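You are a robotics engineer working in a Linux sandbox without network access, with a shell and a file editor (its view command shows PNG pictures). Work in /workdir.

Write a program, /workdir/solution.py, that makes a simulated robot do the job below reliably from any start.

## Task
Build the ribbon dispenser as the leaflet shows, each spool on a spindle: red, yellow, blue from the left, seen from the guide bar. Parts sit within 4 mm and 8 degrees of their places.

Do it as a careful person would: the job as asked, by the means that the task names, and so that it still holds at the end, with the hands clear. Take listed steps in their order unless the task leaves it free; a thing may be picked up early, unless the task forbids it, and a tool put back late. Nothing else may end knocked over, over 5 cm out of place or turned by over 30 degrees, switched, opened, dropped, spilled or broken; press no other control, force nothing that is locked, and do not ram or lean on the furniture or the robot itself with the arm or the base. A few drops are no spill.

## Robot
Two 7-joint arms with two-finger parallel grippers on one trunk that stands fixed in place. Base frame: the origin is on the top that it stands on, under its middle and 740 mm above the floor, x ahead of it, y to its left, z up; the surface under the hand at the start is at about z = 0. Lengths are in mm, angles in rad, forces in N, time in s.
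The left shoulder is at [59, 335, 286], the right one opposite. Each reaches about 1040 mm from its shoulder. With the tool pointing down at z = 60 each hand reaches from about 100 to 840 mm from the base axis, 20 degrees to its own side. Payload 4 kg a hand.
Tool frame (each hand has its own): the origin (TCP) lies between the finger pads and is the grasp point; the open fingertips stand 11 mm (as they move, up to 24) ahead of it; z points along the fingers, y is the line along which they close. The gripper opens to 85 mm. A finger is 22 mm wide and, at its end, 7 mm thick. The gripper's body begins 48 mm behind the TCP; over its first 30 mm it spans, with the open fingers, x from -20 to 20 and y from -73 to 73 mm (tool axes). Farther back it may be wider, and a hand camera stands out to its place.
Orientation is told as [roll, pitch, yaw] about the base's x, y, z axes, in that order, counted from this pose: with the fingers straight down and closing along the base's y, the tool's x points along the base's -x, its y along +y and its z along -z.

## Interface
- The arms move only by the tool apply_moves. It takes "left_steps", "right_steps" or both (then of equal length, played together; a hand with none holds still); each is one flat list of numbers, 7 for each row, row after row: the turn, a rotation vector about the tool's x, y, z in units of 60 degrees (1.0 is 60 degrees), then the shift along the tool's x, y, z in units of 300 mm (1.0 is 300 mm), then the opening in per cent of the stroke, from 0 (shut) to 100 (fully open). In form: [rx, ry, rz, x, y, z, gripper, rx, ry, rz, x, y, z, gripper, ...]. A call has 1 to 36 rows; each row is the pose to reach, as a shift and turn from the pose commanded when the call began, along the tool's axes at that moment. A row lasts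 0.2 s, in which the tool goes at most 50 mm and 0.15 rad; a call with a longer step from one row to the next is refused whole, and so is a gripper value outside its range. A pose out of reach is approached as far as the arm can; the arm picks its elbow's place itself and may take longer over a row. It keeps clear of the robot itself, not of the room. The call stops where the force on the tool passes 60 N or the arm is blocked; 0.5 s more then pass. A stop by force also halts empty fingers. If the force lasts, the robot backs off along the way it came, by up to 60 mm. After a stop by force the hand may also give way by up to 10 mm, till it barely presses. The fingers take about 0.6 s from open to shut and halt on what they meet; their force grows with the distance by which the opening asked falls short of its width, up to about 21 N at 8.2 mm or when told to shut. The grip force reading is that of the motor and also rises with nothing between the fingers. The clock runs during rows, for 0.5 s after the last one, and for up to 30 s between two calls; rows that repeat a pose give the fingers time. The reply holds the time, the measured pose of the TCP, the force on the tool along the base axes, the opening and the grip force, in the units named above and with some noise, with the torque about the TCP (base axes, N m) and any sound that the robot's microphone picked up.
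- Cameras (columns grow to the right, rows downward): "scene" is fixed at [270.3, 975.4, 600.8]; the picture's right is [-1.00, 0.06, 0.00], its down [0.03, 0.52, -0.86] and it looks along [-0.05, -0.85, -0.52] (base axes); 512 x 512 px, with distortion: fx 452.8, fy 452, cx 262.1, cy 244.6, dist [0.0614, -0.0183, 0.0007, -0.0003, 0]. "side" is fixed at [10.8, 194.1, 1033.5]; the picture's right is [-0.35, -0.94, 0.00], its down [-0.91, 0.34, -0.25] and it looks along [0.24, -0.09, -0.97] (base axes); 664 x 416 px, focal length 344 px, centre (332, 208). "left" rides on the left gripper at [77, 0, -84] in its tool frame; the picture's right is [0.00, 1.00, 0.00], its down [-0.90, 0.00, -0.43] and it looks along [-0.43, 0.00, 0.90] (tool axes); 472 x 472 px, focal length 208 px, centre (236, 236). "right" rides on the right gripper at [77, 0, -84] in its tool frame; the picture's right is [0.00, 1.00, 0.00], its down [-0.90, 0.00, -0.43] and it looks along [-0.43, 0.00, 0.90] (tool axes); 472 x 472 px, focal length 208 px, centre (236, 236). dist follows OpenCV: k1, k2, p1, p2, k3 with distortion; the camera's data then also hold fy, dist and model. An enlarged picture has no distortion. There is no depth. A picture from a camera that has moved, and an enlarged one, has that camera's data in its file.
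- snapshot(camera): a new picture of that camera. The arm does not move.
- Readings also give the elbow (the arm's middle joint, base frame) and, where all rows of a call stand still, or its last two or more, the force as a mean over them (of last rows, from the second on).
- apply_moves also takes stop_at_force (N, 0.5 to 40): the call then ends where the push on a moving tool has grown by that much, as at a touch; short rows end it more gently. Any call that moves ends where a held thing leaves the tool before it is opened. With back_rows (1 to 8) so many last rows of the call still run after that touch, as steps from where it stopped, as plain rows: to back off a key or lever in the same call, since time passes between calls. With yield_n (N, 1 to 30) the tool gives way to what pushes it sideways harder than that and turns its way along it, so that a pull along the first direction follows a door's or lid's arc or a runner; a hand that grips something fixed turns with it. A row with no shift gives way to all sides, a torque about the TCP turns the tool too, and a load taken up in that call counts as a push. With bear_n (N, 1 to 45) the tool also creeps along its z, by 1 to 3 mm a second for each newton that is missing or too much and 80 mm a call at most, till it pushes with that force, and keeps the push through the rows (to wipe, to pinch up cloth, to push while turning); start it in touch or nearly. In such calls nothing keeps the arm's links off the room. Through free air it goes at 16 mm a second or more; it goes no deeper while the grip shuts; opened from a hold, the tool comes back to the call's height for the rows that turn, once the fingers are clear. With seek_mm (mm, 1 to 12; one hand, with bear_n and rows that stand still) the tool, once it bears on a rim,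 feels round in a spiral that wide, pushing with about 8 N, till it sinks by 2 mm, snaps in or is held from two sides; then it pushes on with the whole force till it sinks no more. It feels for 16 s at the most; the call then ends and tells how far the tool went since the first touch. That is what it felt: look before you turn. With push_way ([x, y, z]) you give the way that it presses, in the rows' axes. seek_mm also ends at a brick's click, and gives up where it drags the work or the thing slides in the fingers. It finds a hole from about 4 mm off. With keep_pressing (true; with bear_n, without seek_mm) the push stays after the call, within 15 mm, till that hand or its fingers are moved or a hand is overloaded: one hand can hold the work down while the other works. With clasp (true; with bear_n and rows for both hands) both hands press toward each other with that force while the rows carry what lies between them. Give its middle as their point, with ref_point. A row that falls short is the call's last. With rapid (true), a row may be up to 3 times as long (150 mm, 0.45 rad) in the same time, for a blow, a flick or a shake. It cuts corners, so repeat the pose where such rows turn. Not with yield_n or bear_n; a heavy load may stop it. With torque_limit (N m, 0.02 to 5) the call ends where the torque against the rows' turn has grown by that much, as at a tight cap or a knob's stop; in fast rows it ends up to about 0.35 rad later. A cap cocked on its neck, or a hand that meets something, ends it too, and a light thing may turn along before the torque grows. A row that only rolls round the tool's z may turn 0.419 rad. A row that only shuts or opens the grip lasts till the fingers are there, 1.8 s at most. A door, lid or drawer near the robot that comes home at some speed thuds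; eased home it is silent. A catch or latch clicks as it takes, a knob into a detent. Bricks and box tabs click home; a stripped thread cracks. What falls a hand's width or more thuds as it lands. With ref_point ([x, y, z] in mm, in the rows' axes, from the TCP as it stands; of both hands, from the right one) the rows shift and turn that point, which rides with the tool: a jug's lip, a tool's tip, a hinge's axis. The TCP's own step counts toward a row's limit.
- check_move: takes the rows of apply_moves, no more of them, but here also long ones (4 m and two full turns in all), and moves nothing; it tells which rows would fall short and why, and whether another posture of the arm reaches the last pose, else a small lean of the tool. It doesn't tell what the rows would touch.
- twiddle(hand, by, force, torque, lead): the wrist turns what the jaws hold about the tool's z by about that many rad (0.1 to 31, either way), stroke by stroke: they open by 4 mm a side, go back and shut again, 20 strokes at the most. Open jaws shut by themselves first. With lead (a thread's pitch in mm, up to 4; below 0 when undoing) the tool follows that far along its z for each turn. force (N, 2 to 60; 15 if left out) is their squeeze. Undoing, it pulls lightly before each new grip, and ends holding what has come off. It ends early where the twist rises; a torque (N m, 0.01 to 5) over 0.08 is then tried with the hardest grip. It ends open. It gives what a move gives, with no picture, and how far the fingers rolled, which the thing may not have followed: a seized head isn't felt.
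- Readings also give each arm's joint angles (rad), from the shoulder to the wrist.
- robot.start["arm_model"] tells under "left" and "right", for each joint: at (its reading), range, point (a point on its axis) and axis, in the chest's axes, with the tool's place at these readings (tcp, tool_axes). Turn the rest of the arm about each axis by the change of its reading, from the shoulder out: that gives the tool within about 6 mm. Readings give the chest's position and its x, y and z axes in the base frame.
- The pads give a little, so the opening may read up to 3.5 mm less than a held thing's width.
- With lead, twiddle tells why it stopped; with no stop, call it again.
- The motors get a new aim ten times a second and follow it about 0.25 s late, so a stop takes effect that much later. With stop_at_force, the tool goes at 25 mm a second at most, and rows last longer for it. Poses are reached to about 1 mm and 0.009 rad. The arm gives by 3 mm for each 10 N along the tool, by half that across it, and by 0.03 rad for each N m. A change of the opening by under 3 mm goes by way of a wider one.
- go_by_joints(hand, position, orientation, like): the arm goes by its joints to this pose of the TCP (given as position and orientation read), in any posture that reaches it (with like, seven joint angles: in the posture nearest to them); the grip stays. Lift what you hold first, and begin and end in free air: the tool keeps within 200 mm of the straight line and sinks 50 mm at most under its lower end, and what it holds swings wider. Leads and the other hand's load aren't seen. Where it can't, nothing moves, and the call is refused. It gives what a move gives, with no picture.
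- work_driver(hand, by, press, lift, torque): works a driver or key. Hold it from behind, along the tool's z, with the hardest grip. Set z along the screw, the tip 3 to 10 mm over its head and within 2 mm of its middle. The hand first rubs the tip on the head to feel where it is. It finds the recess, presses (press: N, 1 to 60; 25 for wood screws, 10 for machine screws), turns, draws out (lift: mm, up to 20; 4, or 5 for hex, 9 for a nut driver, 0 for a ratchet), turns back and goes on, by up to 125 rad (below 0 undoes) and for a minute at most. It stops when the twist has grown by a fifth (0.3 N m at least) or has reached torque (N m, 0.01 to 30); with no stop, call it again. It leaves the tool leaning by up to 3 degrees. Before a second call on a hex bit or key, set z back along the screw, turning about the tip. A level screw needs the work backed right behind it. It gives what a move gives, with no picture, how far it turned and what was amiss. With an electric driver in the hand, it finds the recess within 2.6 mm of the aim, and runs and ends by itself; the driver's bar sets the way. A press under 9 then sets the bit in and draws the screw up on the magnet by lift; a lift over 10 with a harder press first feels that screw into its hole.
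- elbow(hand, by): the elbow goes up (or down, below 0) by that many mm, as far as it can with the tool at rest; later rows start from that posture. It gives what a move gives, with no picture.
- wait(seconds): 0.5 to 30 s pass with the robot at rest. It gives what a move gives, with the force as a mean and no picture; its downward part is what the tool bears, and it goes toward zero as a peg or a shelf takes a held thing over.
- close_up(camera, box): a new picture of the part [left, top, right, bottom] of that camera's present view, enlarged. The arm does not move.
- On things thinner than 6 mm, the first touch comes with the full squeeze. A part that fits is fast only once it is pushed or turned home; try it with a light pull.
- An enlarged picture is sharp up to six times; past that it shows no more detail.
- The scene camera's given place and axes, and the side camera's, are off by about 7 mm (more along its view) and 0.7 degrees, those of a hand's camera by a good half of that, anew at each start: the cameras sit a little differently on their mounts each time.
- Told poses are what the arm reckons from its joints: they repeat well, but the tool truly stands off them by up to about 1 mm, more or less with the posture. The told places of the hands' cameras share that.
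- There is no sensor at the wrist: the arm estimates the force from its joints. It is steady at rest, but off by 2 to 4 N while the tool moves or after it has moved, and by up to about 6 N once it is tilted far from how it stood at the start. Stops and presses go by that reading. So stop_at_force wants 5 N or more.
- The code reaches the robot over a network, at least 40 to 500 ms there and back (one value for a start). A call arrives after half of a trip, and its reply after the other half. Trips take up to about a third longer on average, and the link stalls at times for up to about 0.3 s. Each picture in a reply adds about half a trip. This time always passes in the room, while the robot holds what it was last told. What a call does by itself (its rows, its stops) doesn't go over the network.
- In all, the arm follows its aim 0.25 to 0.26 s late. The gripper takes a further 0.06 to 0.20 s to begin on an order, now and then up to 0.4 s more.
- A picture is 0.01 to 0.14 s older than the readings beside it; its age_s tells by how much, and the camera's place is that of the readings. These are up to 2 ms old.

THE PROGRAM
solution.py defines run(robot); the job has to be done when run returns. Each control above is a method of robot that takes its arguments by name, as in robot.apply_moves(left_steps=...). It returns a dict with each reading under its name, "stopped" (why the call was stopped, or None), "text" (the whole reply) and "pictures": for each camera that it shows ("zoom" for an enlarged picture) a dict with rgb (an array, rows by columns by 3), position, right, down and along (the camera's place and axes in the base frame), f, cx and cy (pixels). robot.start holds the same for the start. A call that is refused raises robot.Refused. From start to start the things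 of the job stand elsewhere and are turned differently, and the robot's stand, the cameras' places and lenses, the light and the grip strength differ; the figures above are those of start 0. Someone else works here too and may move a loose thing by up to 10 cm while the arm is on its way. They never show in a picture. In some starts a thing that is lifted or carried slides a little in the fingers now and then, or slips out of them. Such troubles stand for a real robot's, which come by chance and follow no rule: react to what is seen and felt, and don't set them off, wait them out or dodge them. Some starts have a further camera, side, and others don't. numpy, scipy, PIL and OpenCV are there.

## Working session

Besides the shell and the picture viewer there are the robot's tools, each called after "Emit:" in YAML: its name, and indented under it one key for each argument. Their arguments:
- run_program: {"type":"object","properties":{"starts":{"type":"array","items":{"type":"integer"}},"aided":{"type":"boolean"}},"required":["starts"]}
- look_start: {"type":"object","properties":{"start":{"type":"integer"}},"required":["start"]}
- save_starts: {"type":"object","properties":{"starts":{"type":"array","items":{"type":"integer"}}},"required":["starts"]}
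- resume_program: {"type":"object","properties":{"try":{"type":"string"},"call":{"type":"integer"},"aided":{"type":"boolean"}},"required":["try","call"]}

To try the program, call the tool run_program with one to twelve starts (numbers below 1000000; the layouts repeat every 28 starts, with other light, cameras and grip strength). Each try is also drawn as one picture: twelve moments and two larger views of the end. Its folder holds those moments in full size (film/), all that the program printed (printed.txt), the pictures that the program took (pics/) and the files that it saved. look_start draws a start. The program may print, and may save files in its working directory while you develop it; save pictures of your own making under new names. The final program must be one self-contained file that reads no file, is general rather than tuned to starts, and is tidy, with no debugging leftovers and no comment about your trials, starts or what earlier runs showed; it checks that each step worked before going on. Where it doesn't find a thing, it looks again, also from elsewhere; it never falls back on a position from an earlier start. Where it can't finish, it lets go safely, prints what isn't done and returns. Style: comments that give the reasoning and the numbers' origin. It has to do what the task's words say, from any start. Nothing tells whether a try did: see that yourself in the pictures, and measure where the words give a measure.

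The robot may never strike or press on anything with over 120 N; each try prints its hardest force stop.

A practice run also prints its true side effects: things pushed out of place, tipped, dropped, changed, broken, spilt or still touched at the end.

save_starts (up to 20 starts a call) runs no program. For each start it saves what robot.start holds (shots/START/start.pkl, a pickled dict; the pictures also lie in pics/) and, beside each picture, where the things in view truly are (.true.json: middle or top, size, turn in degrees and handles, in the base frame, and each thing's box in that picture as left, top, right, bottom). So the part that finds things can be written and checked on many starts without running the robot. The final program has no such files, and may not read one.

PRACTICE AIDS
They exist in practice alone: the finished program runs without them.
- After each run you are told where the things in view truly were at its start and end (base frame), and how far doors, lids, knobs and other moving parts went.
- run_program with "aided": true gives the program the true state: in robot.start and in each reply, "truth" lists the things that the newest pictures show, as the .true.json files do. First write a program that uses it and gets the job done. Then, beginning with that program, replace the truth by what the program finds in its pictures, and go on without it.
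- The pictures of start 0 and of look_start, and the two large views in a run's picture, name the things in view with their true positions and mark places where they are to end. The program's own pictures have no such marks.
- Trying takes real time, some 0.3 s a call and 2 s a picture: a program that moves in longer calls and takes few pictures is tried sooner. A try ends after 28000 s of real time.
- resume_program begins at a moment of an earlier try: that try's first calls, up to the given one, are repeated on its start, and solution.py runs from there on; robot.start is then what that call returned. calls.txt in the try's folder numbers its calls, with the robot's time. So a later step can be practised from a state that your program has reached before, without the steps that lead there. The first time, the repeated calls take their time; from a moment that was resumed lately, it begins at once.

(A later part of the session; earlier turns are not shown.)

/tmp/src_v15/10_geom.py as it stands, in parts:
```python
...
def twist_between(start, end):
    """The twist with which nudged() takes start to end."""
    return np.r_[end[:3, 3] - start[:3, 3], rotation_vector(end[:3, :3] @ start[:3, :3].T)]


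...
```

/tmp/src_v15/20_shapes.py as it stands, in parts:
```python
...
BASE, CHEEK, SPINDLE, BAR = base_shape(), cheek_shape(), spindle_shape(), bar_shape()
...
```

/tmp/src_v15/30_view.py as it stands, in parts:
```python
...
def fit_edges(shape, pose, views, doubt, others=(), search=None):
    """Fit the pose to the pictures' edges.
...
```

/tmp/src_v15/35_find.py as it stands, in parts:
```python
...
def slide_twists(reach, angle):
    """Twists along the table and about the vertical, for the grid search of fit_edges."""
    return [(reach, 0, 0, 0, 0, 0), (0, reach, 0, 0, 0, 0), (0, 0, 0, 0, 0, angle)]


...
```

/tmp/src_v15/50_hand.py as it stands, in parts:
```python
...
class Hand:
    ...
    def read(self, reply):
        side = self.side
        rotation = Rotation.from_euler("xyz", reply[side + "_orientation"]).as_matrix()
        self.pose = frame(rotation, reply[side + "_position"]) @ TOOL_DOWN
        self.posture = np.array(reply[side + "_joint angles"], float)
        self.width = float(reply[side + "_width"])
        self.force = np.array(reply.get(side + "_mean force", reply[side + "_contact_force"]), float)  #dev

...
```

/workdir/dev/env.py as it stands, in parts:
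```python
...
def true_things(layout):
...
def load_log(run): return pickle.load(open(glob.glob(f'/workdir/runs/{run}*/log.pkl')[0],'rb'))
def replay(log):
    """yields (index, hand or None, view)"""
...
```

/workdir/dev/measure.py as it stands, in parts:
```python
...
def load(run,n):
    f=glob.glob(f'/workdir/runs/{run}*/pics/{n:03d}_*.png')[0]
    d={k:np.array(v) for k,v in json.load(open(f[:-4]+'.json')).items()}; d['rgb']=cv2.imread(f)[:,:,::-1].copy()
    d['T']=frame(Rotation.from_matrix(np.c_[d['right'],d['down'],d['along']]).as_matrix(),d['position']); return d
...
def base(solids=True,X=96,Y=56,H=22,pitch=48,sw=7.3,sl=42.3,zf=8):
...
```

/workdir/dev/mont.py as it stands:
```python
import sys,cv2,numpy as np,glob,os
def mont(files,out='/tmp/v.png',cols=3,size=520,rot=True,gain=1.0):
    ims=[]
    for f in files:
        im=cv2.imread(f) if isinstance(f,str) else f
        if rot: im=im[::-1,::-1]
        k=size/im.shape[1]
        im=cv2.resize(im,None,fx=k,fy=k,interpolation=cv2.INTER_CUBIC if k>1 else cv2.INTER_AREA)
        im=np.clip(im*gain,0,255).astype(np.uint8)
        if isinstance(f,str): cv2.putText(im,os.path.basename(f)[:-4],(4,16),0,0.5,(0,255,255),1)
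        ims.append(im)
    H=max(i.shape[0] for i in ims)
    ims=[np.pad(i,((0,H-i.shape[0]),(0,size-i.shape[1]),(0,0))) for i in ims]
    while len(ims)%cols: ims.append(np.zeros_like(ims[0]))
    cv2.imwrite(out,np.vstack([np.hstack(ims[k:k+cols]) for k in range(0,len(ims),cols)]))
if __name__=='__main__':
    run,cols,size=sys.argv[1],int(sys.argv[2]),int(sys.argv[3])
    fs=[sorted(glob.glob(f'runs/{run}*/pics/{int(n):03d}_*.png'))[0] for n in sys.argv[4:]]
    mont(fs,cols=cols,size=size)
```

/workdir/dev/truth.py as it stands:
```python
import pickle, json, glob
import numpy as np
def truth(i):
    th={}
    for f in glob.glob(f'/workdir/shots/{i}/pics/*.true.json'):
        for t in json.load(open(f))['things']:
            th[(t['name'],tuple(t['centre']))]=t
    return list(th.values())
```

```bash
cd /workdir; cat src/70_job.py
```

```text
# ----------------------------------------------------------------------------------------------
# Taking, carrying and letting go.
# ----------------------------------------------------------------------------------------------

BASE_DOUBT = (3, 3, 1, 0.004, 0.004, 0.03)
TOUCH, BUMP = 8.0, 12.0     # force stops (N), clear of the 2 to 4 N that the reading is off in motion
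CENTRED = 1.6               # a spindle this far off its spool's middle still fits between the cheeks


def spindle_offset(spool):
    return (inverse(spool.pose) @ spool.riders[0].pose)[0, 3]


class Handler(Workplace):
    def descend(self, hand, path, target, look, **options):
        """Come in along the path to its last corner before target(), with a look at each corner."""
        for corner in path[::-1]:
            goal = shift(*corner) @ target()
            self.step(hand, goal, "coming down", step=20, rest=2, stop_at_force=BUMP, **options)
            hand.way_out.append(goal)
            look()

    def leave(self, hand, path):
        hand.way_out = [shift(*corner) @ hand.aim for corner in path[::-1]]
        self.withdraw(hand)

    def check_spindle(self, hand, spool, seen):
        """Measure the spindle in the spool; `seen` is the spool with its pose in the base frame."""
        spindle = spool.riders[0]
        offset = self.stick_out(hand, seen, 5)
        offset = self.stick_out(hand, seen, 18) if offset is None else offset
        if offset is None:
            spindle.pose = seen.pose
            raise self.lose(spindle)
        spindle.pose = spool.pose @ shift(offset)
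        return offset

    def take(self, plan):
        _, hand, part, grasp, way = plan
        note("take", part.name, hand.side, plan.cost, slant_of(way.at) / DEG, grasp.cost)
        tool = inverse(part.pose) @ way.at
        hand.failures[grasp] += 0.5         # unless this gets to its end
        self.go(hand, way.empty_posture)
        self.descend(hand, way.empty, lambda: part.pose @ tool, lambda: self.sight(hand, part),
                     opening=grasp.opening)
        if part.riders and abs(spindle_offset(part) - self.check_spindle(hand, part, part)) > 1:
            raise Trouble(f"the spindle has shifted in the {part.name}")
        at = part.pose @ tool
        self.step(hand, at, f"reaching round the {part.name}", stop_at_force=BUMP)
        hand.grip(0)
        note("width", hand.width, twist_between(at, hand.pose))
        if abs(hand.width - grasp.width) > 4:       # the pads give by up to 3.5 mm
            hand.grip(grasp.opening)
            raise self.lose(part)
        hand.failures[grasp] -= 0.5
        self.take_out(part)
        part.pose = at @ inverse(grasp.tool)        # the same place, in the frame that the grasp means
        part.move_to(inverse(hand.pose) @ part.pose)
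        hand.load, hand.grasp = part, copy.copy(grasp)
        self.leave(hand, way.loaded)

    def sight_both(self, hand, anchor):
        """Load and anchor from one place: the camera's errors then cancel between them."""
        before = hand.load.pose
        if not self.measure_load(hand, known=len(hand.way_out) > 1):
            hand.grasp.plain = False        # so it will be set down and taken anew
            raise Trouble(f"the {hand.load.name} does not sit in the fingers as it should")
        moved, turned = apart(before, hand.load.pose)
        if moved > 3 or turned > 3 * DEG:
            raise Trouble(f"the {hand.load.name} has slid in the fingers")
        if anchor is not None:
            self.sight(hand, anchor, BASE_DOUBT)

    def bring(self, hand, anchor, way):
        """Carry the load to just before the way's end. Returns that end in the anchor's frame."""
        seat = inverse(anchor.pose) @ way.at @ hand.load.pose
        self.go(hand, way.loaded_posture)
        self.descend(hand, way.loaded, lambda: anchor.pose @ seat @ inverse(hand.load.pose),
                     lambda: self.sight_both(hand, anchor))
        return seat

    def let_go(self, hand, way):
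        part = hand.give_up_load()
        self.put_in(part)
        hand.grip(hand.grasp.release)
        self.leave(hand, way.empty)

    def spots(self, part):
        """Poses in which the part can be left: on its rest, or on the bare table, 20 mm from others."""
        yield from self.rest_seats(part)
        x, y, _ = part.shape.corners.max(0) + 20
        ground = np.mgrid[-x:x:9j, -y:y:9j, 0:1].reshape(3, -1).T
        places = np.mgrid[-140:141:70, -420:421:70].reshape(2, -1).T
        for place, yaw in itertools.product(sorted(places, key=np.linalg.norm), np.arange(8) * np.pi / 4):
            pose = on_table(*MIDDLE[:2] + place, yaw)
            points = apply(pose, ground)
            if all(thing.distance(points + 5 * UP).min() > 0 for thing in self.others(part)) and self.bare(points):
                yield pose @ STANCES[part.shape][0]

    def set_down(self, hand, way):
        """Leave the load at the way's end. It may hang lower than is known, so touch has the last word."""
        note("set down", hand.load.name, (way.at @ hand.load.pose)[:3, 3])
        spot = way.at @ hand.load.pose
        self.go(hand, way.loaded_posture)
        hand.way_out = [hand.aim]
        self.measure_load(hand, known=False)
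        goal = spot @ inverse(hand.load.pose)
        self.step(hand, shift(*way.loaded[-1]) @ goal, "lining up")
        for corner in [*way.loaded[-2::-1], -0.7 * UP]:
            if hand.move(shift(*corner) @ goal, step=10, stop_at_force=TOUCH):
                break
        if hand.dropped():
            raise Trouble(f"the {hand.load.name} has left the fingers")
        self.let_go(hand, way)

    def miss(self, hand, anchor, seat):
        """By how much the load is off its seat, along the anchor's axes."""
        return (inverse(anchor.pose) @ hand.pose @ hand.load.pose)[:3, 3] - seat[:3, 3]

    def lower(self, hand, seat):
        """Lower the load into its seat in the base, from where it is still free of the rim.

        The clearances are a few tenths of a mm, so where it lands on the rim the hand feels round.
        """
        goal = self.base.pose @ seat @ inverse(hand.load.pose)
        self.step(hand, shift(z=hand.aim[2, 3] - goal[2, 3]) @ goal, "lining up", rest=1)
        why = hand.move(shift(z=-0.7) @ goal, step=5, stop_at_force=TOUCH)
        note("lower", why, self.miss(hand, self.base, seat), hand.force)
        if not hand.dropped() and self.miss(hand, self.base, seat)[2] > 2.5:
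            why = hand.follow([hand.aim] * 2, bear_n=10, seek_mm=3, push_way=(-hand.aim[2, :3]).tolist())
            hand.aim = hand.pose
            hand.way_out.append(shift(z=hand.way_out[-1][2, 3] - hand.aim[2, 3]) @ hand.aim)
            note("seek", why, self.miss(hand, self.base, seat), hand.force)
        if hand.dropped() or self.miss(hand, self.base, seat)[2] > 2.5:
            raise Trouble(f"the {hand.load.name} does not go into its place")

    def thread(self, hand, spool, seat, way):
        """Put the spindle so far into the spool that its weight is in the bore, and let go.

        The spool slides on its rails at a touch, most of all where the spindle lifts it. So the
        spindle goes in a little low, in short stages, with a look at the spool after each.
        """
        start, low = spool.pose, 0.2
        out = start[:3, 0] * np.sign(start[:3, 0] @ way.loaded[0])
        home = start @ frame(seat[:3, :3]) @ inverse(hand.load.pose)

        def pushed():
            return (start[:3, 3] - spool.pose[:3, 3]) @ out

        def to_go():
            return (hand.held()[0].pose[:3, 3] - spool.pose[:3, 3]) @ out

        self.step(hand, shift(*40 * out - low * UP) @ home, "lining up", rest=1)
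        while to_go() > 14:
            before = pushed()
            goal = shift(*(max(to_go() - 9.5, 12) - before) * out - low * UP) @ home
            self.step(hand, goal, "threading", step=3, stop_at_force=TOUCH, rest=2)
            if not self.measure(hand, spool, BASE_DOUBT, 10):
                raise self.lose(spool)
            note("thread", to_go(), pushed(), self.miss(hand, spool, np.eye(4)), hand.force)
            if pushed() > 8:
                raise Trouble(f"the spindle does not go into the {spool.name}")
            low += 0.3 * (pushed() - before > 3)
        spool.riders = [hand.give_up_load()]
        self.put_in(spool.riders[0])
        hand.grip(hand.grasp.release)
        self.step(hand, shift(*(END_HOLD + 3) * out) @ hand.aim, "drawing back", step=10)
        self.push_home(hand, spool, frame(seat[:3, :3]) @ hand.grasp.tool)

    def push_home(self, hand, spool, tool):
        """Push the loose spindle to the middle with shut fingers; `tool` would hold it there."""
        side = np.sign(tool[0, 3])
        hand.grip(0)
        for _ in range(3):
            self.step(hand, spool.pose @ shift(END_HOLD * side) @ tool, "pushing the spindle home",
                      step=3, stop_at_force=TOUCH, rest=2)
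            if not self.measure(hand, spool, BASE_DOUBT, 6):
                raise self.lose(spool)
            if self.check_spindle(hand, spool, spool) * side < 1:
                break
        self.withdraw(hand)


# ----------------------------------------------------------------------------------------------
# The job, in the leaflet's order: four cheeks, the red, yellow and blue spool, the guide bar.
# What to do next follows from where the things are, so after a mishap it simply goes on.
# ----------------------------------------------------------------------------------------------

CHEEK_SEATS = [shift(x, 0, SLOT_FLOOR) for x in SLOT_X]
SEATS = {**{SPOOLS[colour]: shift(x, AXLE_Y, AXLE_Z - BORE_PLAY) for colour, x in BAY_X.items()},
         BAR: shift(0, BAR_Y, BAR_Z)}
# The bar is let go 7 mm deep in the notches, tipped forward: so the hind finger clears the spool.
BAR_RELEASE = shift(0, BAR_Y, 49) @ turn(x=8 * DEG) @ shift(z=9.9)
MOST_OFF, MOST_TILT = 3.0, 6 * DEG      # the task's 4 mm and 8 degrees, less the error of measuring
DETOUR, UNREACHABLE = 10.0, 100.0       # costs of a part that has to be set down on the way, or can't go
MOST_ACTIONS = 70                       # 23 do the job if nothing goes wrong

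Goal = collections.namedtuple("Goal", "anchor seats how")


def sits_at(part, pose):
    """Whether the part is within the tolerances of this pose, or of one that is the same to it."""
    off = np.linalg.norm(part.middle - apply(pose, part.shape.middle))
    if part.shape in ROUND:
        tilt = np.arcsin(min(1.0, np.linalg.norm(np.cross(part.pose[:3, 0], pose[:3, 0]))))
    else:
        tilt = min(apart(part.pose, same)[1] for same in same_poses(part.shape, pose))
    return off < MOST_OFF and tilt < MOST_TILT


class Builder(Handler):
    def __init__(self, robot):
        super().__init__(robot)
        self.free_slots = list(CHEEK_SEATS)
        self.upper_parts = []       # the spools and the bar, in the order in which they go in

    def unplaced(self):
        return [part for part in self.upper_parts
                if part not in self.scene.things or not sits_at(part, self.base.pose @ SEATS[part.shape])]

    def take_stock(self):
        """A cheek in its slot counts as a part of the base from then on."""
        for cheek, seat in itertools.product(self.named("cheek"), self.free_slots):
            if sits_at(cheek, self.base.pose @ seat):
                self.take_out(cheek)
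                self.base.shape = self.base.shape.joined([(CHEEK, seat)])
                self.free_slots = [free for free in self.free_slots if free is not seat]
        self.sort_riders()

    def goal(self, shape):
        if shape is CHEEK:
            return Goal(self.base, self.free_slots, PUT)
        if shape is SPINDLE:
            return Goal(self.unplaced()[0], [np.eye(4)], THREAD)
        return Goal(self.base, [BAR_RELEASE if shape is BAR else SEATS[shape]], PUT)

    def hiding_places(self, thing):
        seats = self.free_slots if thing.shape is CHEEK else [SEATS[thing.shape]] if thing.shape in SEATS else []
        return super().hiding_places(thing) + [self.base.pose @ seat for seat in seats]

    def threadings(self, pose):
        """Plans for bringing a spindle into a spool at this pose."""
        return holds(self.scene, self.hands, Thing("spindle", SPINDLE, pose), pose, THREAD)

    def needs_spindle(self, part):
        return part.shape in SPOOLS.values() and not (part.riders and abs(spindle_offset(part)) < CENTRED)

    # ---- planning ----

    def direct_plans(self, parts, goal):
        """(cost, plan, seat) for the parts, shared out over the seats at the least cost in all."""
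        targets = [goal.anchor.pose @ seat for seat in goal.seats]
        plans = [best_plans(self.scene, self.hands, part, targets, goal.how) for part in parts]
        costs = np.array([[DETOUR if plan is None else plan.cost for plan in row] for row in plans])
        pairs = sorted(zip(*linear_sum_assignment(costs)), key=lambda pair: costs[pair])
        return [(costs[row, column], plans[row][column], goal.seats[column]) for row, column in pairs]

    def onward(self, part):
        """A few plans for putting the part in its place, from wherever it may come."""
        anchor, seats, how = self.goal(part.shape)
        return [plan for seat in seats for plan in itertools.islice(
            holds(self.scene, self.hands, part, anchor.pose @ seat, how), 6)]

    def way_to_spot(self, hand, part, grasp, onward):
        """The way to leave the part where one of the onward plans can take it up (None: anywhere)."""
        for spot in self.spots(part):
            way = best_way(self.scene, hand, part, spot, grasp, PUT)
            if way is not None and (onward is None or (
                    any(best_way(self.scene, plan.hand, part, spot, plan.grasp, TAKE) for plan in onward)
                    and (not self.needs_spindle(part) or any(self.threadings(spot))))):
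                return way
        return None

    def choose_front(self):
        """Both long sides of the base are alike, so the front is the one that suits the hands best."""
        def cost_of(parts):
            goal = self.goal(parts[0].shape)
            return sum(cost if plan or any(holds(self.scene, self.hands, parts[0], self.base.pose @ seat, PUT))
                       else UNREACHABLE for cost, plan, seat in self.direct_plans(parts, goal))

        def cost(pose):
            things, self.base.pose = self.scene.things, pose
            total = cost_of(self.named("cheek"))
            self.scene.things = self.others(*self.named("cheek")) + [
                Thing("cheek", CHEEK, pose @ seat) for seat in CHEEK_SEATS]
            total += sum(cost_of([part]) for part in self.upper_parts)
            self.scene.things = things
            note("front", total)
            return total

        self.base.pose = min([self.base.pose @ turn(z=flip) for flip in FLIPS], key=cost)

    # ---- the actions ----

    def fetch(self):
        """Take the part that is due, so that it can go straight to its place if that is possible."""
        parts = self.named("cheek") if self.free_slots else self.unplaced()[:1]
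        if self.needs_spindle(parts[0]):
            spool = parts[0]
            side = np.sign(spindle_offset(spool)) * spool.pose[:3, 0] if spool.riders else np.zeros(3)
            plan = next((plan for plan in self.threadings(spool.pose) if plan.pick.empty[0] @ side >= 0), None)
            if plan is not None and spool.riders:
                return self.centre_spindle(spool, plan)
            if plan is not None:
                threaded = [rider for part in self.upper_parts for rider in part.riders]
                parts = [part for part in self.named("spindle") if part not in threaded]
        if not self.needs_spindle(parts[0]):
            _, plan, seat = self.direct_plans(parts, self.goal(parts[0].shape))[0]
            if plan is not None:
                self.free_slots.sort(key=lambda free: free is not seat)
                return self.take(plan)
        for part in parts:
            onward = self.onward(part)
            for plan in itertools.islice(holds(self.scene, self.hands, part, part.pose, TAKE), 6 * bool(onward)):
                if self.way_to_spot(plan.hand, part, plan.grasp, onward):
                    return self.take(plan)
        raise Hopeless(f"no hand can bring the {parts[0].name} to its place")

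    def centre_spindle(self, spool, plan):
        hand, way = plan.hand, plan.pick
        tool = inverse(spool.pose) @ way.at
        self.go(hand, way.empty_posture)
        self.descend(hand, way.empty, lambda: spool.pose @ tool, lambda: self.sight(hand, spool), opening=0)
        self.push_home(hand, spool, shift(-END_HOLD * np.sign(tool[0, 3])) @ tool)

    def deliver(self, hand):
        """Bring the load to its place; if that can't be done as it is held, set it down."""
        part, grasp = hand.load, hand.grasp.as_held(hand.load)
        anchor, seats, how = self.goal(part.shape)
        ways = (best_way(self.scene, hand, part, anchor.pose @ seat, grasp, how) for seat in seats)
        way = next(filter(None, ways), None) if grasp.plain and not self.needs_spindle(part) else None
        if way is None:
            way = self.way_to_spot(hand, part, grasp, self.onward(part)) or self.way_to_spot(hand, part, grasp, None)
            if way is None:
                raise Hopeless(f"there is no place to set the {part.name} down")
            return self.set_down(hand, way)
        seat = self.bring(hand, anchor, way)
        if how == THREAD:
            return self.thread(hand, anchor, seat, way)
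        if part.riders:
            # The spindle has 0.9 mm of play between the cheeks' ribs, the spool 2 mm between the cheeks.
            offset = self.check_spindle(hand, part, hand.held()[0])
            if self.needs_spindle(part):
                raise Trouble(f"the spindle has shifted in the {part.name}")
            seat = seat @ shift(-np.clip(offset, -1.2, 1.2))
        self.lower(hand, seat)
        self.let_go(hand, way)
        self.confirm(hand, part, seat if part.shape is CHEEK else SEATS[part.shape])

    def confirm(self, hand, part, seat):
        """Look whether the part that was let go shows in its seat."""
        hand.move(hand.aim, rest=1)
        part.move_to(min(same_poses(part.shape, self.base.pose @ seat), key=lambda pose: apart(pose, part.pose)[1]))
        self.base.riders.append(part)
        view = hand.look(np.vstack([part.bounds(8), self.base.bounds()]))
        self.measure(hand, self.base, BASE_DOUBT, view=view)
        fit = fit_edges(part.shape, part.pose, [view], (0.5, 0.5, 0.2, 0.01, 0.01, 0.01), self.others(part))
        note("seated", part.name, round(fit.support, 2), fit.count, twist_between(part.pose, fit.pose) * (1, 1, 1, 1e3, 1e3, 1e3))
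        if fit.support < 0.75:
            raise self.lose(part)
        hand.failures.clear()
        hand.other.failures.clear()

    def inspect(self):
        """Measure every part from three sides, with the hand clear of the dispenser."""
        views = self.look_down_on(self.base.middle, 220, self.base)
        fit = fit_edges(self.base.shape, self.base.pose, views, BASE_DOUBT, self.others(self.base), slide_twists(5, 0.04))
        note("inspect base", round(fit.support, 2), fit.count)
        if fit.support < GOOD_SUPPORT:
            raise self.lose(self.base)
        self.base.move_to(fit.pose)
        cheeks = [Thing("cheek", CHEEK, self.base.pose @ seat) for seat in CHEEK_SEATS]
        parts = [Thing("base", BASE, self.base.pose), *cheeks, *self.upper_parts]
        for part in parts[1:]:
            pose = part.pose
            fit = fit_edges(part.shape, pose, views, (1.5, 1.5, 1.5, 0.03, 0.03, 0.03),
                            [other for other in parts if other is not part], [(0, 0, 6, 0, 0, 0)])
            part.move_to(fit.pose)
            note("inspect", part.name, round(fit.support, 2), fit.count, twist_between(pose, fit.pose) * (1, 1, 1, 1e3, 1e3, 1e3))
            if part in cheeks and not (fit.support > GOOD_SUPPORT and sits_at(part, pose)):
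                raise Hopeless("a cheek does not sit right in its slot")
            if fit.support < GOOD_SUPPORT:
                raise self.lose(part)

    def recover(self):
        for hand in self.hands:
            if hand.dropped():
                self.missing.append(hand.give_up_load())
            self.withdraw(hand)

    def act(self):
        """Do what comes next. Returns whether the dispenser is finished."""
        self.recover()
        if self.missing:
            self.look_again()
        self.take_stock()
        if self.holder():
            self.deliver(self.holder())
        elif self.free_slots or self.unplaced():
            self.fetch()
        else:
            self.inspect()
            return not self.unplaced()
        return False

    def build(self):
        self.survey()
        self.upper_parts = [self.named(name)[0] for name in [*(f"{colour} spool" for colour in BAY_X), "bar"]]
        self.choose_front()
        for _ in range(MOST_ACTIONS):
            try:
                if self.act():
                    return
            except Trouble as trouble:
                note("TROUBLE", trouble)
                print(f"Trouble: {trouble}.")
        raise Hopeless("too much went wrong")

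    def wind_up(self):
        """Get the hands out from between the things, and leave a load on something firm."""
        with contextlib.suppress(Trouble):
            self.recover()
            if hand := self.holder():
                if way := self.way_to_spot(hand, hand.load, hand.grasp.as_held(hand.load), None):
                    self.set_down(hand, way)
        if hand := self.holder():
            above = hand.aim
            hand.move(shift(z=-above[2, 3]) @ above, stop_at_force=TOUCH)
            hand.give_up_load()
            hand.grip(hand.grasp.release)
            hand.move(above)

    def not_done(self):
        if not self.upper_parts:
            return "nothing is built"
        names = [f"{len(self.free_slots)} of the cheeks"] * bool(self.free_slots)
        names += [f"the {part.name}" for part in self.unplaced()]
        return "not in place: " + (", ".join(names) or "nothing that was seen")


def run(robot):
    builder = Builder(robot)
    try:
        builder.build()
        print("The dispenser is built.")
    except (Trouble, Hopeless) as trouble:
        note("END", trouble)
        builder.wind_up()
        print(f"Not finished, as {trouble}; {builder.not_done()}.")
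```

```bash
cd /workdir; cat dev/build.py dev/recorder.py dev/env.py dev/kin.py dev/notes.sh dev/sub.py; cat /tmp/show.py; ls runs
```

```text
import glob,sys
src=''.join(open(f).read() for f in sorted(glob.glob('/workdir/src/*.py')))
if len(sys.argv)>1:
    src+='\n'+open('/workdir/dev/recorder.py').read()
    if sys.argv[1]!='-': src+='\n'+open(sys.argv[1]).read()
    src+='\n_run=run\ndef run(robot):\n    _recorded(_run,robot)\n'
open('/workdir/solution.py','w').write(src)
import pickle as _pickle, time as _time, traceback as _tb
class _Rec:
    def __init__(s,robot): s._r=robot; s.start=robot.start; s.Refused=robot.Refused; s.log=[('start',{},robot.start)]
    def __getattr__(s,name):
        def call(**kw):
            try: rep=getattr(s._r,name)(**kw)
            except s._r.Refused as e:
                s.log.append((name,kw,{'refused':str(e)})); raise
            s.log.append((name,kw,rep)); return rep
        return call
_REC=[None]; _JOB=[None]
def _recorded(f,robot):
    r=_Rec(robot); _REC[0]=r; t=_time.time()
    try: f(r)
    except Exception: NOTES.append(_tb.format_exc()); print(_tb.format_exc()[-700:])
    finally:
        _pickle.dump(r.log,open('log.pkl','wb')); open('notes.txt','w').write('\n'.join(NOTES)+'\n')
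        j=_JOB[0]
        if j: _pickle.dump(dict(mounts={h.side:h.mount for h in j.hands},parks={h.side:h.park for h in j.hands},fence=j.scene.fence,things=[(t.name,t.pose) for t in j.scene.things]),open('state.pkl','wb'))
        print('real s',round(_time.time()-t),'cpu',round(_time.process_time()))
import sys,glob,pickle,time
sys.path.insert(0,'/workdir/dev')
for _f in sorted(glob.glob('/workdir/src/*.py')): exec(compile(open(_f).read(),_f,'exec'))
_JOB=[None]; VERBOSE[0]=True
from truth import truth
from mont import mont
np.set_printoptions(precision=2,suppress=True,linewidth=170)
def true_things(layout):
    out=[]
    for t in truth(layout%28):
        n=t['name']; x,y,z=t['centre']; a=t['yaw']*DEG
        if n=='dispenser base': out.append(Thing('base',BASE,on_table(x,y,a)))
        elif n=='dispenser cheek': out.append(Thing('cheek',CHEEK,on_table(x,y,a)))
        elif n=='spool spindle': out.append(Thing('spindle',SPINDLE,on_table(x,y,a+np.pi/2,z)))
        elif n.endswith('ribbon spool'): c=n.split()[0]; out.append(Thing(c+' spool',SPOOLS[c],on_table(x,y,a+np.pi/2,z)))
        elif n=='guide bar': out.append(Thing('bar',BAR,on_table(x,y,a,z)))
        elif n=='spindle rest': out.append(Thing(n,SPINDLE_REST,on_table(x,y,a)))
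        elif n=='spool rest': out.append(Thing(n,SPOOL_REST,on_table(x,y,a)))
        elif n=='leaflet': out.append(Thing(n,LEAFLET,on_table(x,y,a)))
        else:
            s=Shape('other'); a_,b_,c_=t['size']; s.box((-a_/2,-b_/2,0),(a_/2,b_/2,c_)); out.append(Thing(n,s,on_table(x,y,a)))
    return out
class FakeRobot:
    class Refused(Exception): pass
    def __init__(s,start): s.start=start
def load_log(run): return pickle.load(open(glob.glob(f'/workdir/runs/{run}*/log.pkl')[0],'rb'))
def replay(log):
    """yields (index, hand or None, view)"""
    r=FakeRobot(log[0][2]); H={s:Hand(r,s) for s in('left','right')}
    H['left'].other,H['right'].other=H['right'],H['left']
    out=[]
    for i,(m,k,rep) in enumerate(log):
        if 'left_position' in rep:
            for h in H.values(): h.read(rep)
        for n,p in rep.get('pictures',{}).items():
            cam=k.get('camera',n)
            if cam in H: v=H[cam].view_of(p); v.side=cam; v.tool=H[cam].pose; v.posture=H[cam].posture; v.width=H[cam].width
            else: v=View(p,balls=np.vstack([H['left'].balls(),H['right'].balls()]),blockers=[MAST]); v.side=cam
            v.index=i; out.append(v)
    return H,out
def draw(view,things,scale=2,colour=(0,255,0),crop=None):
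    im=cv2.resize(np.ascontiguousarray(view.rgb[:,:,::-1]),None,fx=scale,fy=scale,interpolation=cv2.INTER_CUBIC)
    for t in things:
        if view.depth(t.middle)<20: continue
        eye=apply(inverse(t.pose),view.eye)
        loc,_=t.shape.edge_points(eye,max(0.5,2.5/view.scale(t.middle)))
        k=~t.shape.hides(loc,eye); P=apply(t.pose,loc[k])
        for o in things:
            if o is not t and len(P): P=P[~o.hides(P,view.eye)]
        px,s=view.open_at(P)
        for u,v in (px[s]+0.5)*scale-0.5: im[int(round(v)),int(round(u))]=colour
    if crop is not None:
        px=(view.project(crop)+.5)*scale; lo=np.clip(px.min(0)-10,0,None).astype(int); hi=(px.max(0)+10).astype(int); im=im[lo[1]:hi[1],lo[0]:hi[0]]
    return im
def plan_view(things,title='',extra=(),k=0.55):
    im=np.full((int(800*k),int(1300*k),3),255,np.uint8)
    P=lambda p:np.stack([(650-p[...,1])*k,(700-p[...,0])*k],-1).round().astype(np.int32)
    col={'red spool':(0,0,255),'yellow spool':(0,200,200),'blue spool':(255,0,0),'base':(30,60,120),'bar':(0,140,180)}
    for y in(330,-330):
        c=tuple(int(v) for v in P(np.array([60,y,0]))); cv2.circle(im,c,int(46*k),(120,120,120),-1); cv2.circle(im,c,int(242*k),(200,200,200),1)
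    things=[MAST]+list(things)
    for i,t in enumerate(things):
        for c in t.shape.pieces: cv2.polylines(im,[cv2.convexHull(P(apply(t.pose,c)))],True,col.get(t.name,(0,0,0)),1)
        if t.name=='cheek': cv2.circle(im,tuple(int(v) for v in P(apply(t.pose,(0,-42,0)))),3,(0,160,0),-1); cv2.putText(im,str([u for u in things if u.name=='cheek'].index(t)),tuple(int(v)+6 for v in P(t.pose[:3,3])),0,0.4,(0,0,200),1)
    cv2.putText(im,title,(5,20),0,0.7,(0,0,0),2); return im
SHAPES={'base':BASE,'cheek':CHEEK,'spindle':SPINDLE,'bar':BAR,'leaflet':LEAFLET,'spool rest':SPOOL_REST,'spindle rest':SPINDLE_REST,**{c+' spool':s for c,s in SPOOLS.items()}}
def load_run(run):
    log=load_log(run); st=pickle.load(open(glob.glob(f'/workdir/runs/{run}*/state.pkl')[0],'rb'))
    H,views=replay(log); views=[v for v in views if v.side in H]
    for v in views: v.camera=v.tool@st['mounts'][v.side]
    return log,st,H,views,[Thing(n,SHAPES[n],p) for n,p in st['things'] if n in SHAPES]
def builder_from(run):
    log,st,H,views,things=load_run(run)
    b=Builder(FakeRobot(log[0][2]))
    for h in b.hands: h.mount=st['mounts'][h.side]; h.park=st['parks'][h.side]; h.posture=h.park
    b.scene.fence=st['fence']; b.scene.things=things; b.base=b.named('base')[0]
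    return b
# offline planning test: perfect arm, perfect eyes
exec(open('/workdir/dev/env.py').read())
import io,contextlib
class KHand(Hand):
    def follow(s,poses,opening=None,**o):
        s.opening=s.opening if opening is None else float(opening)
        for p in poses:
            sw=np.arange(-60,61,3)*DEG; q,sl=s.arm.solve(np.tile(p,(len(sw),1,1)),sw)
            s.posture=q[np.abs(q-s.posture).max(1).argmin()]
        s.aim=s.pose=poses[-1]
        s.width=s.opening if s.opening>0 else s.expect
        return None
    def swing(s,posture):
        s.posture=posture; s.aim=s.pose=s.arm.tools(posture[None])[0]; s.legs+=1; return None
    legs=0; expect=0
    def look(s,*a,**k): return None
class KB(Builder):
    def measure(s,*a,**k): return True
    def measure_load(s,*a,**k): return True
    def stick_out(s,*a,**k): return 0.0
    def bare(s,pts): return True
    def take(s,plan):
        plan.hand.expect=plan.grasp.width
        s.out.append('%s%s%.0f(%.1f)'%(plan.part.name[:3],plan.hand.side[0].upper(),slant_of(plan.pick.at)/DEG,plan.cost)); Builder.take(s,plan)
    def set_down(s,hand,way): s.out.append('DOWN%s'%(way.at@hand.load.pose)[:3,3].round()); Builder.set_down(s,hand,way)
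    def confirm(s,hand,part,seat):
        part.move_to(min(same_poses(part.shape, s.base.pose @ seat), key=lambda pose: apart(pose, part.pose)[1]))
    def inspect(s): pass
    def survey(s): pass
def make(k,things=None):
    st=pickle.load(open(f'/workdir/shots/{k}/start.pkl','rb'))
    b=KB(FakeRobot(st)); b.out=[]
    for h in b.hands: h.__class__=KHand
    b.scene.things=things or true_things(k); b.scene.clutter=CLUTTER_HEIGHT; b.base=b.named('base')[0]
    b.scene.fence=np.array([[-1.,0,-75.]]) if FENCE else b.scene.fence
    b.choose_parks()
    for h in b.hands: h.swing(h.park)
    return b
FENCE=False
if __name__=='__main__':
    VERBOSE[0]=False
    for k in map(int,sys.argv[1:]):
        t=time.process_time(); b=make(k); NOTES.clear()
        try: b.build(); r='ok'
        except Hopeless as e: r='HOPELESS '+str(e)
        print(k,r,'%.0fs'%(time.process_time()-t),'legs',sum(h.legs for h in b.hands),[n.split()[-1] for n in NOTES if 'front' in n],*b.out,flush=True)
#!/bin/bash
grep -v "^\[[0-9]*\] \(leg\|park\|${2:-zzz}\)" /workdir/runs/$1*/notes.txt | sed 's/  */ /g; s/\[ /[/g' | cut -c1-${3:-220}
def sub(p,*pairs):
    p='/workdir/src/'+p if '/' not in p else p
    s=open(p).read()
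    for a,b in pairs:
        assert s.count(a)==1,(p,a,s.count(a))
        s=s.replace(a,b)
    open(p,'w').write(s)
def between(p,a,b,new):
    p='/workdir/src/'+p if '/' not in p else p
    s=open(p).read(); assert s.count(a)==1,(p,a,s.count(a)); i=s.index(a); j=s.index(b,i) if b else len(s)
    open(p,'w').write(s[:i]+new+s[j:])
exec(open('/workdir/dev/env.py').read())
import sys
ims=[]
for a in sys.argv[1:]:
    run,idx=a.split(':'); idx=list(map(int,idx.split(',')))
    log=load_log(run); H,views=replay(log)
    for v in views:
        if v.index+1 in idx and v.side in H:
            im=cv2.resize(np.ascontiguousarray(v.rgb[:,:,::-1]),(500,500),interpolation=cv2.INTER_CUBIC); cv2.putText(im,f'{run} {v.index+1}',(5,18),0,0.55,(0,255,255),1); ims.append(im)
while len(ims)%3 and len(ims)>3: ims.append(np.zeros_like(ims[0]))
cv2.imwrite('/tmp/v.png',np.vstack([np.hstack(ims[k:k+3]) for k in range(0,len(ims),3)]))
003_start0
004_start0
006_start7
007_start7
008_start7
009_start200
009_start201
009_start202
009_start203
009_start204
009_start205
009_start206
009_start207
009_start208
009_start209
009_start210
009_start211
010_start0
010_start205
011_start0
012_start0
012_start13
012_start6
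013_start0
013_start13
013_start6
014_start0
014_start13
014_start29
014_start6
014_start63
014_start92
015_start11
015_start13
015_start29
015_start3
015_start63
015_start92
```

```bash
cd /workdir; cat > /tmp/cal.py <<'E'
exec(open('/workdir/dev/env.py').read())
for run in sys.argv[1:]:
    log=load_log(run); H,views=replay(log)
    k=int(run.split('start')[1]); base=[t for t in true_things(k) if t.name=='base'][0]
    st=pickle.load(open(glob.glob(f'/workdir/runs/{run}*/state.pkl')[0],'rb'))
    print(run)
    n=0
    for v in views:
        if v.side not in H or v.index==0: continue
        n+=1
        if n>18: break
        fit = fit_edges(BASE, base.pose, [v], (15, 15, 8, 0.04, 0.04, 0.08), search=slide_twists(14, 0.06))
        fit = fit_edges(BASE, fit.pose, [v], (8, 8, 8, 0.04, 0.04, 0.04))
        # next reading
        nxt=next(rep for m,kk,rep in log[v.index:] if 'left_position' in rep)
        prv=[ (m,rep) for m,kk,rep in log[:v.index] if 'left_position' in rep][-1]
        pic=list(log[v.index][2]['pictures'].values())[0]
        d=twist_between(v.camera,v.told)*(1,1,1,1e3,1e3,1e3)
        print(v.index,v.side,prv[0][:6],'f%.0f'%v.f,'%.2f'%fit.support,fit.count,twist_between(base.pose,fit.pose)*(1,1,1,1e3,1e3,1e3),'told-cam',d, pic.get('age_s'))
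E
OMP_NUM_THREADS=1 python3 /tmp/cal.py 015_start11 015_start63 015_start13
```

```text
015_start11
3 left go_by_ f208 1.00 251 [-0.08  0.57  0.77  0.08 -0.43  1.21] told-cam [-0.14 -0.34 -0.2   0.08 -1.23 -0.49] 0.051
5 left go_by_ f208 0.94 160 [-3.06 -1.29 -2.66  0.95  8.52 -4.87] told-cam [-2.16  0.66  0.   -1.77  0.76  1.39] 0.023
7 left go_by_ f208 1.00 155 [-1.47  0.99 -3.77  5.45  0.01 -0.13] told-cam [-0.26  1.58 -0.04 -0.58  3.09 -0.39] 0.039
10 right go_by_ f208 1.00 258 [ 0.16  1.3  -0.94 -0.4   1.52 -3.39] told-cam [ 0.06 -0.12 -0.1  -0.03 -0.18 -0.92] 0.037
12 right go_by_ f208 0.99 268 [ 0.9   2.43 -2.29 -0.51  0.3  -3.85] told-cam [-1.5  -0.49  0.32 -1.67  0.45  0.09] 0.033
14 right go_by_ f208 0.95 192 [ 0.54  2.37 -4.09 -1.22 -5.49 -2.77] told-cam [-1.37  1.13  0.46 -1.25  1.9  -1.47] 0.016
17 left go_by_ f208 0.95 333 [-0.37  1.06 -1.85 -2.96 -3.78 -0.56] told-cam [ 0.34  0.44  0.26 -1.32  0.58  2.45] 0.028
18 left go_by_ f434 0.95 729 [-0.53  1.08 -1.83 -0.83 -2.53 -1.21] told-cam [ 0.64  0.44  0.36 -1.63  1.09  3.29] 0.025
20 left go_by_ f208 1.00 307 [-1.3  -0.32 -1.06  8.05 -3.25  0.28] told-cam [-1.77  1.24  0.24 -1.    1.46  0.74] 0.034
21 left go_by_ f536 0.97 825 [-1.36 -0.13 -1.31  3.41  0.67  1.3 ] told-cam [-1.77  1.24  0.24 -0.96  1.41  0.47] 0.032
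23 left go_by_ f208 0.98 327 [ 0.15 -0.59 -1.4   0.52  1.66  1.48] told-cam [-1.53 -0.41 -0.09 -2.02  0.36  0.08] 0.034
24 left go_by_ f452 0.96 727 [ 0.07 -0.58 -1.49 -1.77  3.71  1.18] told-cam [-1.53 -0.41  0.01 -2.16  0.29  0.2 ] 0.045
28 right go_by_ f208 0.97 314 [-1.31 -0.08 -2.41 -5.69  0.61 -4.73] told-cam [-1.42  0.82  0.6   0.55 -0.38  0.28] 0.034
29 right go_by_ f470 0.93 737 [-1.27  0.04 -2.29 -2.64  2.63 -3.68] told-cam [-1.52  0.62  0.6   0.75 -0.46  0.2 ] 0.032
31 right go_by_ f208 0.95 330 [-1.22  0.55 -2.1   3.2   1.23 -5.3 ] told-cam [-1.44 -0.45  0.15 -1.73 -1.02  0.46] 0.024
32 right go_by_ f481 0.98 779 [-1.23  0.5  -1.77  2.82  4.23 -5.14] told-cam [-1.44 -0.45  0.15 -1.8  -1.03  0.34] 0.032
34 right go_by_ f208 0.92 306 [-1.49  0.15 -1.77 -2.5   7.08 -3.23] told-cam [ 0.08  0.71  0.15 -1.52  0.37 -1.6 ] 0.021
35 right go_by_ f479 0.98 723 [-1.62  0.22 -1.41 -0.13  3.83 -2.19] told-cam [ 0.08  0.71  0.05 -1.61  0.31 -1.89] 0.028
015_start63
3 left go_by_ f208 0.98 220 [-1.8  -1.76 12.66 -6.34  3.31 -6.97] told-cam [ 0.29  0.18  0.45 -1.29  1.23 -1.23] 0.022
5 left go_by_ f208 0.97 230 [-0.75  0.7  10.36  2.47  4.26 -9.23] told-cam [ 2.   -1.93  0.2  -0.94  1.06 -1.12] 0.017
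7 left go_by_ f208 0.90 183 [ -2.42   1.8   13.15  18.23  14.81 -14.2 ] told-cam [ 2.22  0.63  0.5  -0.26 -0.16 -1.15] 0.042
10 right go_by_ f208 1.00 76 [-5.84  1.79 -1.51  9.13 18.22 -5.03] told-cam [ 0.19  0.33  0.02 -1.4  -0.35  0.98] 0.026
12 right go_by_ f208 1.00 221 [ 3.96  3.77  1.52  5.25 -1.99  1.84] told-cam [ 1.83  0.28 -0.28 -1.23  2.42  0.14] 0.021
14 right go_by_ f208 0.94 141 [ 0.41 -2.76 -8.79 -3.75 -1.25 -2.51] told-cam [ 1.03 -1.38 -0.    0.88  1.41 -0.66] 0.036
17 left go_by_ f208 0.96 325 [-0.92  1.05 13.15  5.84 -2.08 -9.85] told-cam [ 2.92  0.38  0.4  -1.62  1.54  0.55] 0.03
18 left go_by_ f514 0.57 815 [ -0.68   3.08   9.91  89.29 -27.91 -19.  ] told-cam [ 3.02  0.38  0.4  -1.46  1.67  0.65] 0.042
20 left go_by_ f208 0.93 334 [ 1.86 -0.93 13.22 -2.32  7.92 -6.6 ] told-cam [ 1.42 -2.16  0.23 -0.64  2.43 -0.06] 0.041
21 left go_by_ f461 0.64 742 [  0.78  -2.06   7.65 -52.11  32.66 -10.07] told-cam [ 1.42 -2.16  0.33 -0.77  2.39  0.07] 0.019
23 left go_by_ f208 0.93 334 [ -1.4   -1.82  13.16 -15.97  -6.03 -12.27] told-cam [-0.14  0.01  0.35  0.57  0.48  0.3 ] 0.034
24 left go_by_ f459 0.44 717 [ 3.94  3.25 -2.29  2.74 -4.24 -8.51] told-cam [-0.14  0.01  0.35  0.6   0.44  0.42] 0.032
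29 right go_by_ f208 0.96 333 [ 2.7  -4.39 -1.   -4.66  3.93  1.78] told-cam [ 1.61 -1.33 -0.3   1.04  2.28 -0.64] 0.045
30 right go_by_ f463 0.96 771 [  2.39  -4.27  -0.88  -5.08 -10.95   0.65] told-cam [ 1.71 -1.43 -0.4   1.04  2.79 -1.3 ] 0.024
32 right go_by_ f208 0.98 308 [ 2.01  4.07 -1.08 10.87 -2.48 -0.92] told-cam [ 1.94  0.74 -0.3  -2.6   1.23  0.48] 0.045
33 right go_by_ f522 0.98 813 [ 1.89  4.09 -1.04 12.06  1.78 -0.99] told-cam [ 1.94  0.74 -0.2  -2.51  1.19  0.36] 0.044
35 right go_by_ f208 0.96 319 [ -4.67  -0.72  -1.24 -15.9    5.    -2.35] told-cam [ 0.25 -0.29 -0.17 -0.04  0.24  0.29] 0.045
36 right go_by_ f463 0.96 726 [ -4.75  -0.8   -1.02 -12.66   2.38  -1.96] told-cam [ 0.25 -0.29 -0.17 -0.02  0.24  0.19] 0.044
015_start13
3 left go_by_ f208 0.90 227 [ -3.08  -6.51   7.86 -17.69   6.66   7.4 ] told-cam [-0.72  0.64 -0.19  0.81 -1.09  0.33] 0.025
5 left go_by_ f208 0.89 72 [ -5.82  -2.31   1.2  -16.04  18.64   4.98] told-cam [ 0.41  3.16 -0.14  0.54 -0.37  1.72] 0.028
7 left go_by_ f208 1.00 50 [  2.25  -1.68   4.84 -14.34   3.61  -0.99] told-cam [ 2.18  0.3  -0.27  0.24  0.07  0.56] 0.031
10 right go_by_ f208 0.99 285 [-5.62 -0.79  1.03 -2.33  8.86 14.66] told-cam [-0.49 -0.16 -0.35  0.2  -2.25  1.04] 0.032
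12 right go_by_ f208 0.99 255 [  0.54   1.56   0.67   0.36 -10.88  16.52] told-cam [-0.46  2.2  -0.2  -1.95 -0.43 -0.3 ] 0.027
14 right go_by_ f208 0.85 205 [ -0.09  -4.38  -4.46  -9.89 -11.83  11.43] told-cam [ 1.78  1.12 -0.29  0.53  2.35 -0.67] 0.014
17 left go_by_ f208 1.00 346 [ 0.63 -2.75  7.48 -9.15 -4.45  2.37] told-cam [ 0.53 -0.21 -0.37 -1.32  0.5   2.5 ] 0.024
18 left go_by_ f481 0.96 812 [ 0.61 -2.66  7.49 -6.38 -4.33  2.83] told-cam [ 0.83 -0.21 -0.27 -1.7   0.89  3.24] 0.03
20 left go_by_ f208 0.98 331 [  2.12   0.65   7.52   5.36 -15.3    4.01] told-cam [ 2.11  2.26 -0.36 -0.74  0.89  0.63] 0.046
21 left go_by_ f463 0.61 772 [  2.48  -1.19   3.6  -78.6  -21.36   4.48] told-cam [ 2.11  2.26 -0.36 -0.74  0.89  0.6 ] 0.042
23 left go_by_ f208 0.96 321 [-1.69 -0.32  7.7   1.62  7.6   4.87] told-cam [-1.02  2.31 -0.41  0.18 -0.35  0.44] 0.025
24 left go_by_ f479 0.97 742 [-1.79 -0.24  7.84 -0.23 10.17  5.18] told-cam [-1.02  2.31 -0.41  0.19 -0.26  0.37] 0.041
28 right go_by_ f208 0.99 308 [  2.3   -2.72  -0.2  -14.61 -17.33  14.91] told-cam [ 1.57  1.51 -0.13  0.9   1.05  0.14] 0.027
29 right go_by_ f454 0.97 700 [ 1.99 -2.55 -0.51 -8.2  -6.51 15.18] told-cam [ 1.77  1.31 -0.03  1.15  1.35 -0.38] 0.034
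31 right go_by_ f208 0.95 308 [  0.66   2.22   0.06  11.99 -12.26  15.63] told-cam [-1.1   1.99 -0.25 -1.08 -0.95 -0.56] 0.043
32 right go_by_ f459 0.98 700 [ 0.46  1.98 -0.28  6.27 -2.1  15.97] told-cam [-1.2   1.99 -0.25 -1.08 -0.95 -0.56] 0.039
34 right go_by_ f208 0.95 319 [-2.34 -1.46 -0.47 -1.39  9.54 16.9 ] told-cam [-0.24 -0.43 -0.24  0.22  0.09 -0.83] 0.016
35 right go_by_ f488 0.93 766 [-2.26 -1.38 -0.02 -1.61 10.27 16.49] told-cam [-0.24 -0.43 -0.34  0.14  0.13 -0.9 ] 0.022
```

```bash
cd /workdir; bash dev/notes.sh 015_start11 'measure\|load free\|width' 170 | tail -60
```

```text
[143] locate cheek [((1.27, 0.93, 329), [205.0, 6.0, 0.0]), ((1.18, 0.71, 225), [223.0, 45.0, 42.0]), ((1.16, 0.59, 327), [203.0, 1.0, -0.0]), ((1.13, 0.6, 228), [223.0, 
[152] verify cheek 0.87 1443 [205.39 5.5 -0.04] [0.13 -0.41 -0.11 -3.73 0.38 -1.85]
[152] take cheek right 1.2 0.22 0.
[164] load cheek 0.92 257 [0.46 0.08 0.08 -5.97 2.33 -0.78]
[167] load cheek 0.95 259 [0.03 -0.01 -0.09 0.01 -0.07 -0.14]
[170] lower stopped in row 5 (right hand): the force on the tool changed by as much as was asked; the commanded pose now lies on the row's line, as far along as the tool 
[175] seated cheek 0.92 214 [-0.12 0.06 0.05 1.19 -0.25 2.46]
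[175] take spindle right 0.35 0.03 0.
[187] load spindle 0.93 218 [-0.21 -0.21 0.03 0.18 -7.93 -10.94]
[190] load spindle 0.95 147 [-0.08 0.03 0.14 0.04 -5.88 0.02]
[194] thread 31.89 1.09 [31.9 0.15 -0.46] [0.72 -0.19 1.07]
[196] thread 22.49 1.1 [22.5 0.03 -0.63] [0.43 -0.4 0.26]
[198] thread 13.61 1.21 [13.61 -0.22 -0.43] [0.32 -0.66 1.41]
[204] stick 0.96 126 -0.94
[206] take red spool left 1.32 12. 0.6
[214] stick 0.95 117 -1.04
[221] load red spool 0.96 737 [-0.14 -0.28 0.13 0.11 -0.54 0.48]
[224] load red spool 0.96 738 [0.01 -0. -0.01 0. 0.01 0.03]
[226] stick 0.95 132 -1.01
[228] lower None [-0.07 0.37 -0.44] [-1.8 1.1 1.4]
[233] seated red spool 0.87 407 [-0.36 0.13 -0.05 -0.23 -7.67 1.56]
[233] take spindle left 0. 0.03 0.
[245] load spindle 0.98 217 [-0.45 0.22 0.18 0.35 -1.05 -3.19]
[248] load spindle 0.94 148 [-0.05 0.03 0.03 0.03 -1.45 0.16]
[252] thread 31.21 0.7 [-31.21 0.25 -0.45] [-2.62 -0.6 0.13]
[254] thread 21.93 1.12 [-21.93 0.09 -0.51] [-1.53 -0.42 0.36]
[256] thread 13.66 2.2 [-13.66 -0.18 -0.44] [-2.22 -0.14 0.46]
[262] stick 0.94 121 -0.06
[264] take yellow spool left 0.47 0. 0.
[270] stick 0.97 119 -0.56
[278] load yellow spool 0.94 609 [0.06 -0.24 0.17 -0.4 -0.65 -1.24]
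[281] load yellow spool 0.95 607 [0. 0.01 -0.01 0.01 -0.11 -0.05]
[283] stick 0.91 136 -0.89
[285] lower None [-0.04 -0.27 -0.42] [-0.9 -0.6 2.5]
[290] seated yellow spool 0.88 330 [0.31 -0.08 -0.06 0.21 6.51 3.93]
[290] take spindle left 0.98 0.03 0.
[302] load spindle 0.95 219 [-0.34 -0.16 0.69 -0.22 -8.44 0.15]
[305] load spindle 0.87 134 [-0.09 0.01 0.08 0.01 -1.85 -0. ]
[309] thread 30.44 -0.04 [30.44 0.25 -0.88] [-2.16 1.68 2.16]
[311] thread 22.29 1.22 [22.29 0.26 -0.83] [-2.14 1.43 1.45]
[313] thread 14.58 2.82 [14.59 -0.01 -0.71] [-2.42 1.59 0.32]
[315] thread 11.97 3.12 [11.97 -0.06 -0.68] [-2.19 1.75 0.15]
[321] stick 0.97 119 -0.66
[323] take blue spool left 2.35 28. 0.6
[329] stick 0.94 115 -0.74
[338] load blue spool 0.96 579 [-0.05 0.14 -0.42 -0.06 -0.75 0.44]
[341] load blue spool 0.96 617 [0.01 0.02 0.01 -0.01 -0.06 0.15]
[343] stick 0.95 130 -0.32
[345] lower None [0.14 0.01 -0.26] [-1.5 -0.1 3.3]
[350] seated blue spool 0.94 251 [0.07 0.01 -0.11 -0.27 -8.69 -3.07]
[350] take bar right 1.1 0.54 0.5
[361] TROUBLE drawing back: the bar has left the fingers
[362] TROUBLE drawing back: stopped in row 1 (right hand): the held thing left the tool; the commanded pose is now the measured one
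[370] review base 0.91 1022
[370] review spindle rest 0.94 544
[370] review red spool 0.87 347
[370] review yellow spool 0.86 165
[370] locate bar [((1.02, 1.0, 322), [352.0, 165.0, 9.0]), ((1.02, 1.0, 322), [352.0, 165.0, 9.0]), ((0.73, 0.62, 354), [358.0, 163.0, 9.0]), ((0.73, 0.62, 354), [358.0, 
[379] verify bar 0.84 1137 [351.8 164.57 8.35] [-0.19 -0.72 -0.48 31.88 70.52 -1.32]
[379] END no hand can bring the bar to its place
```

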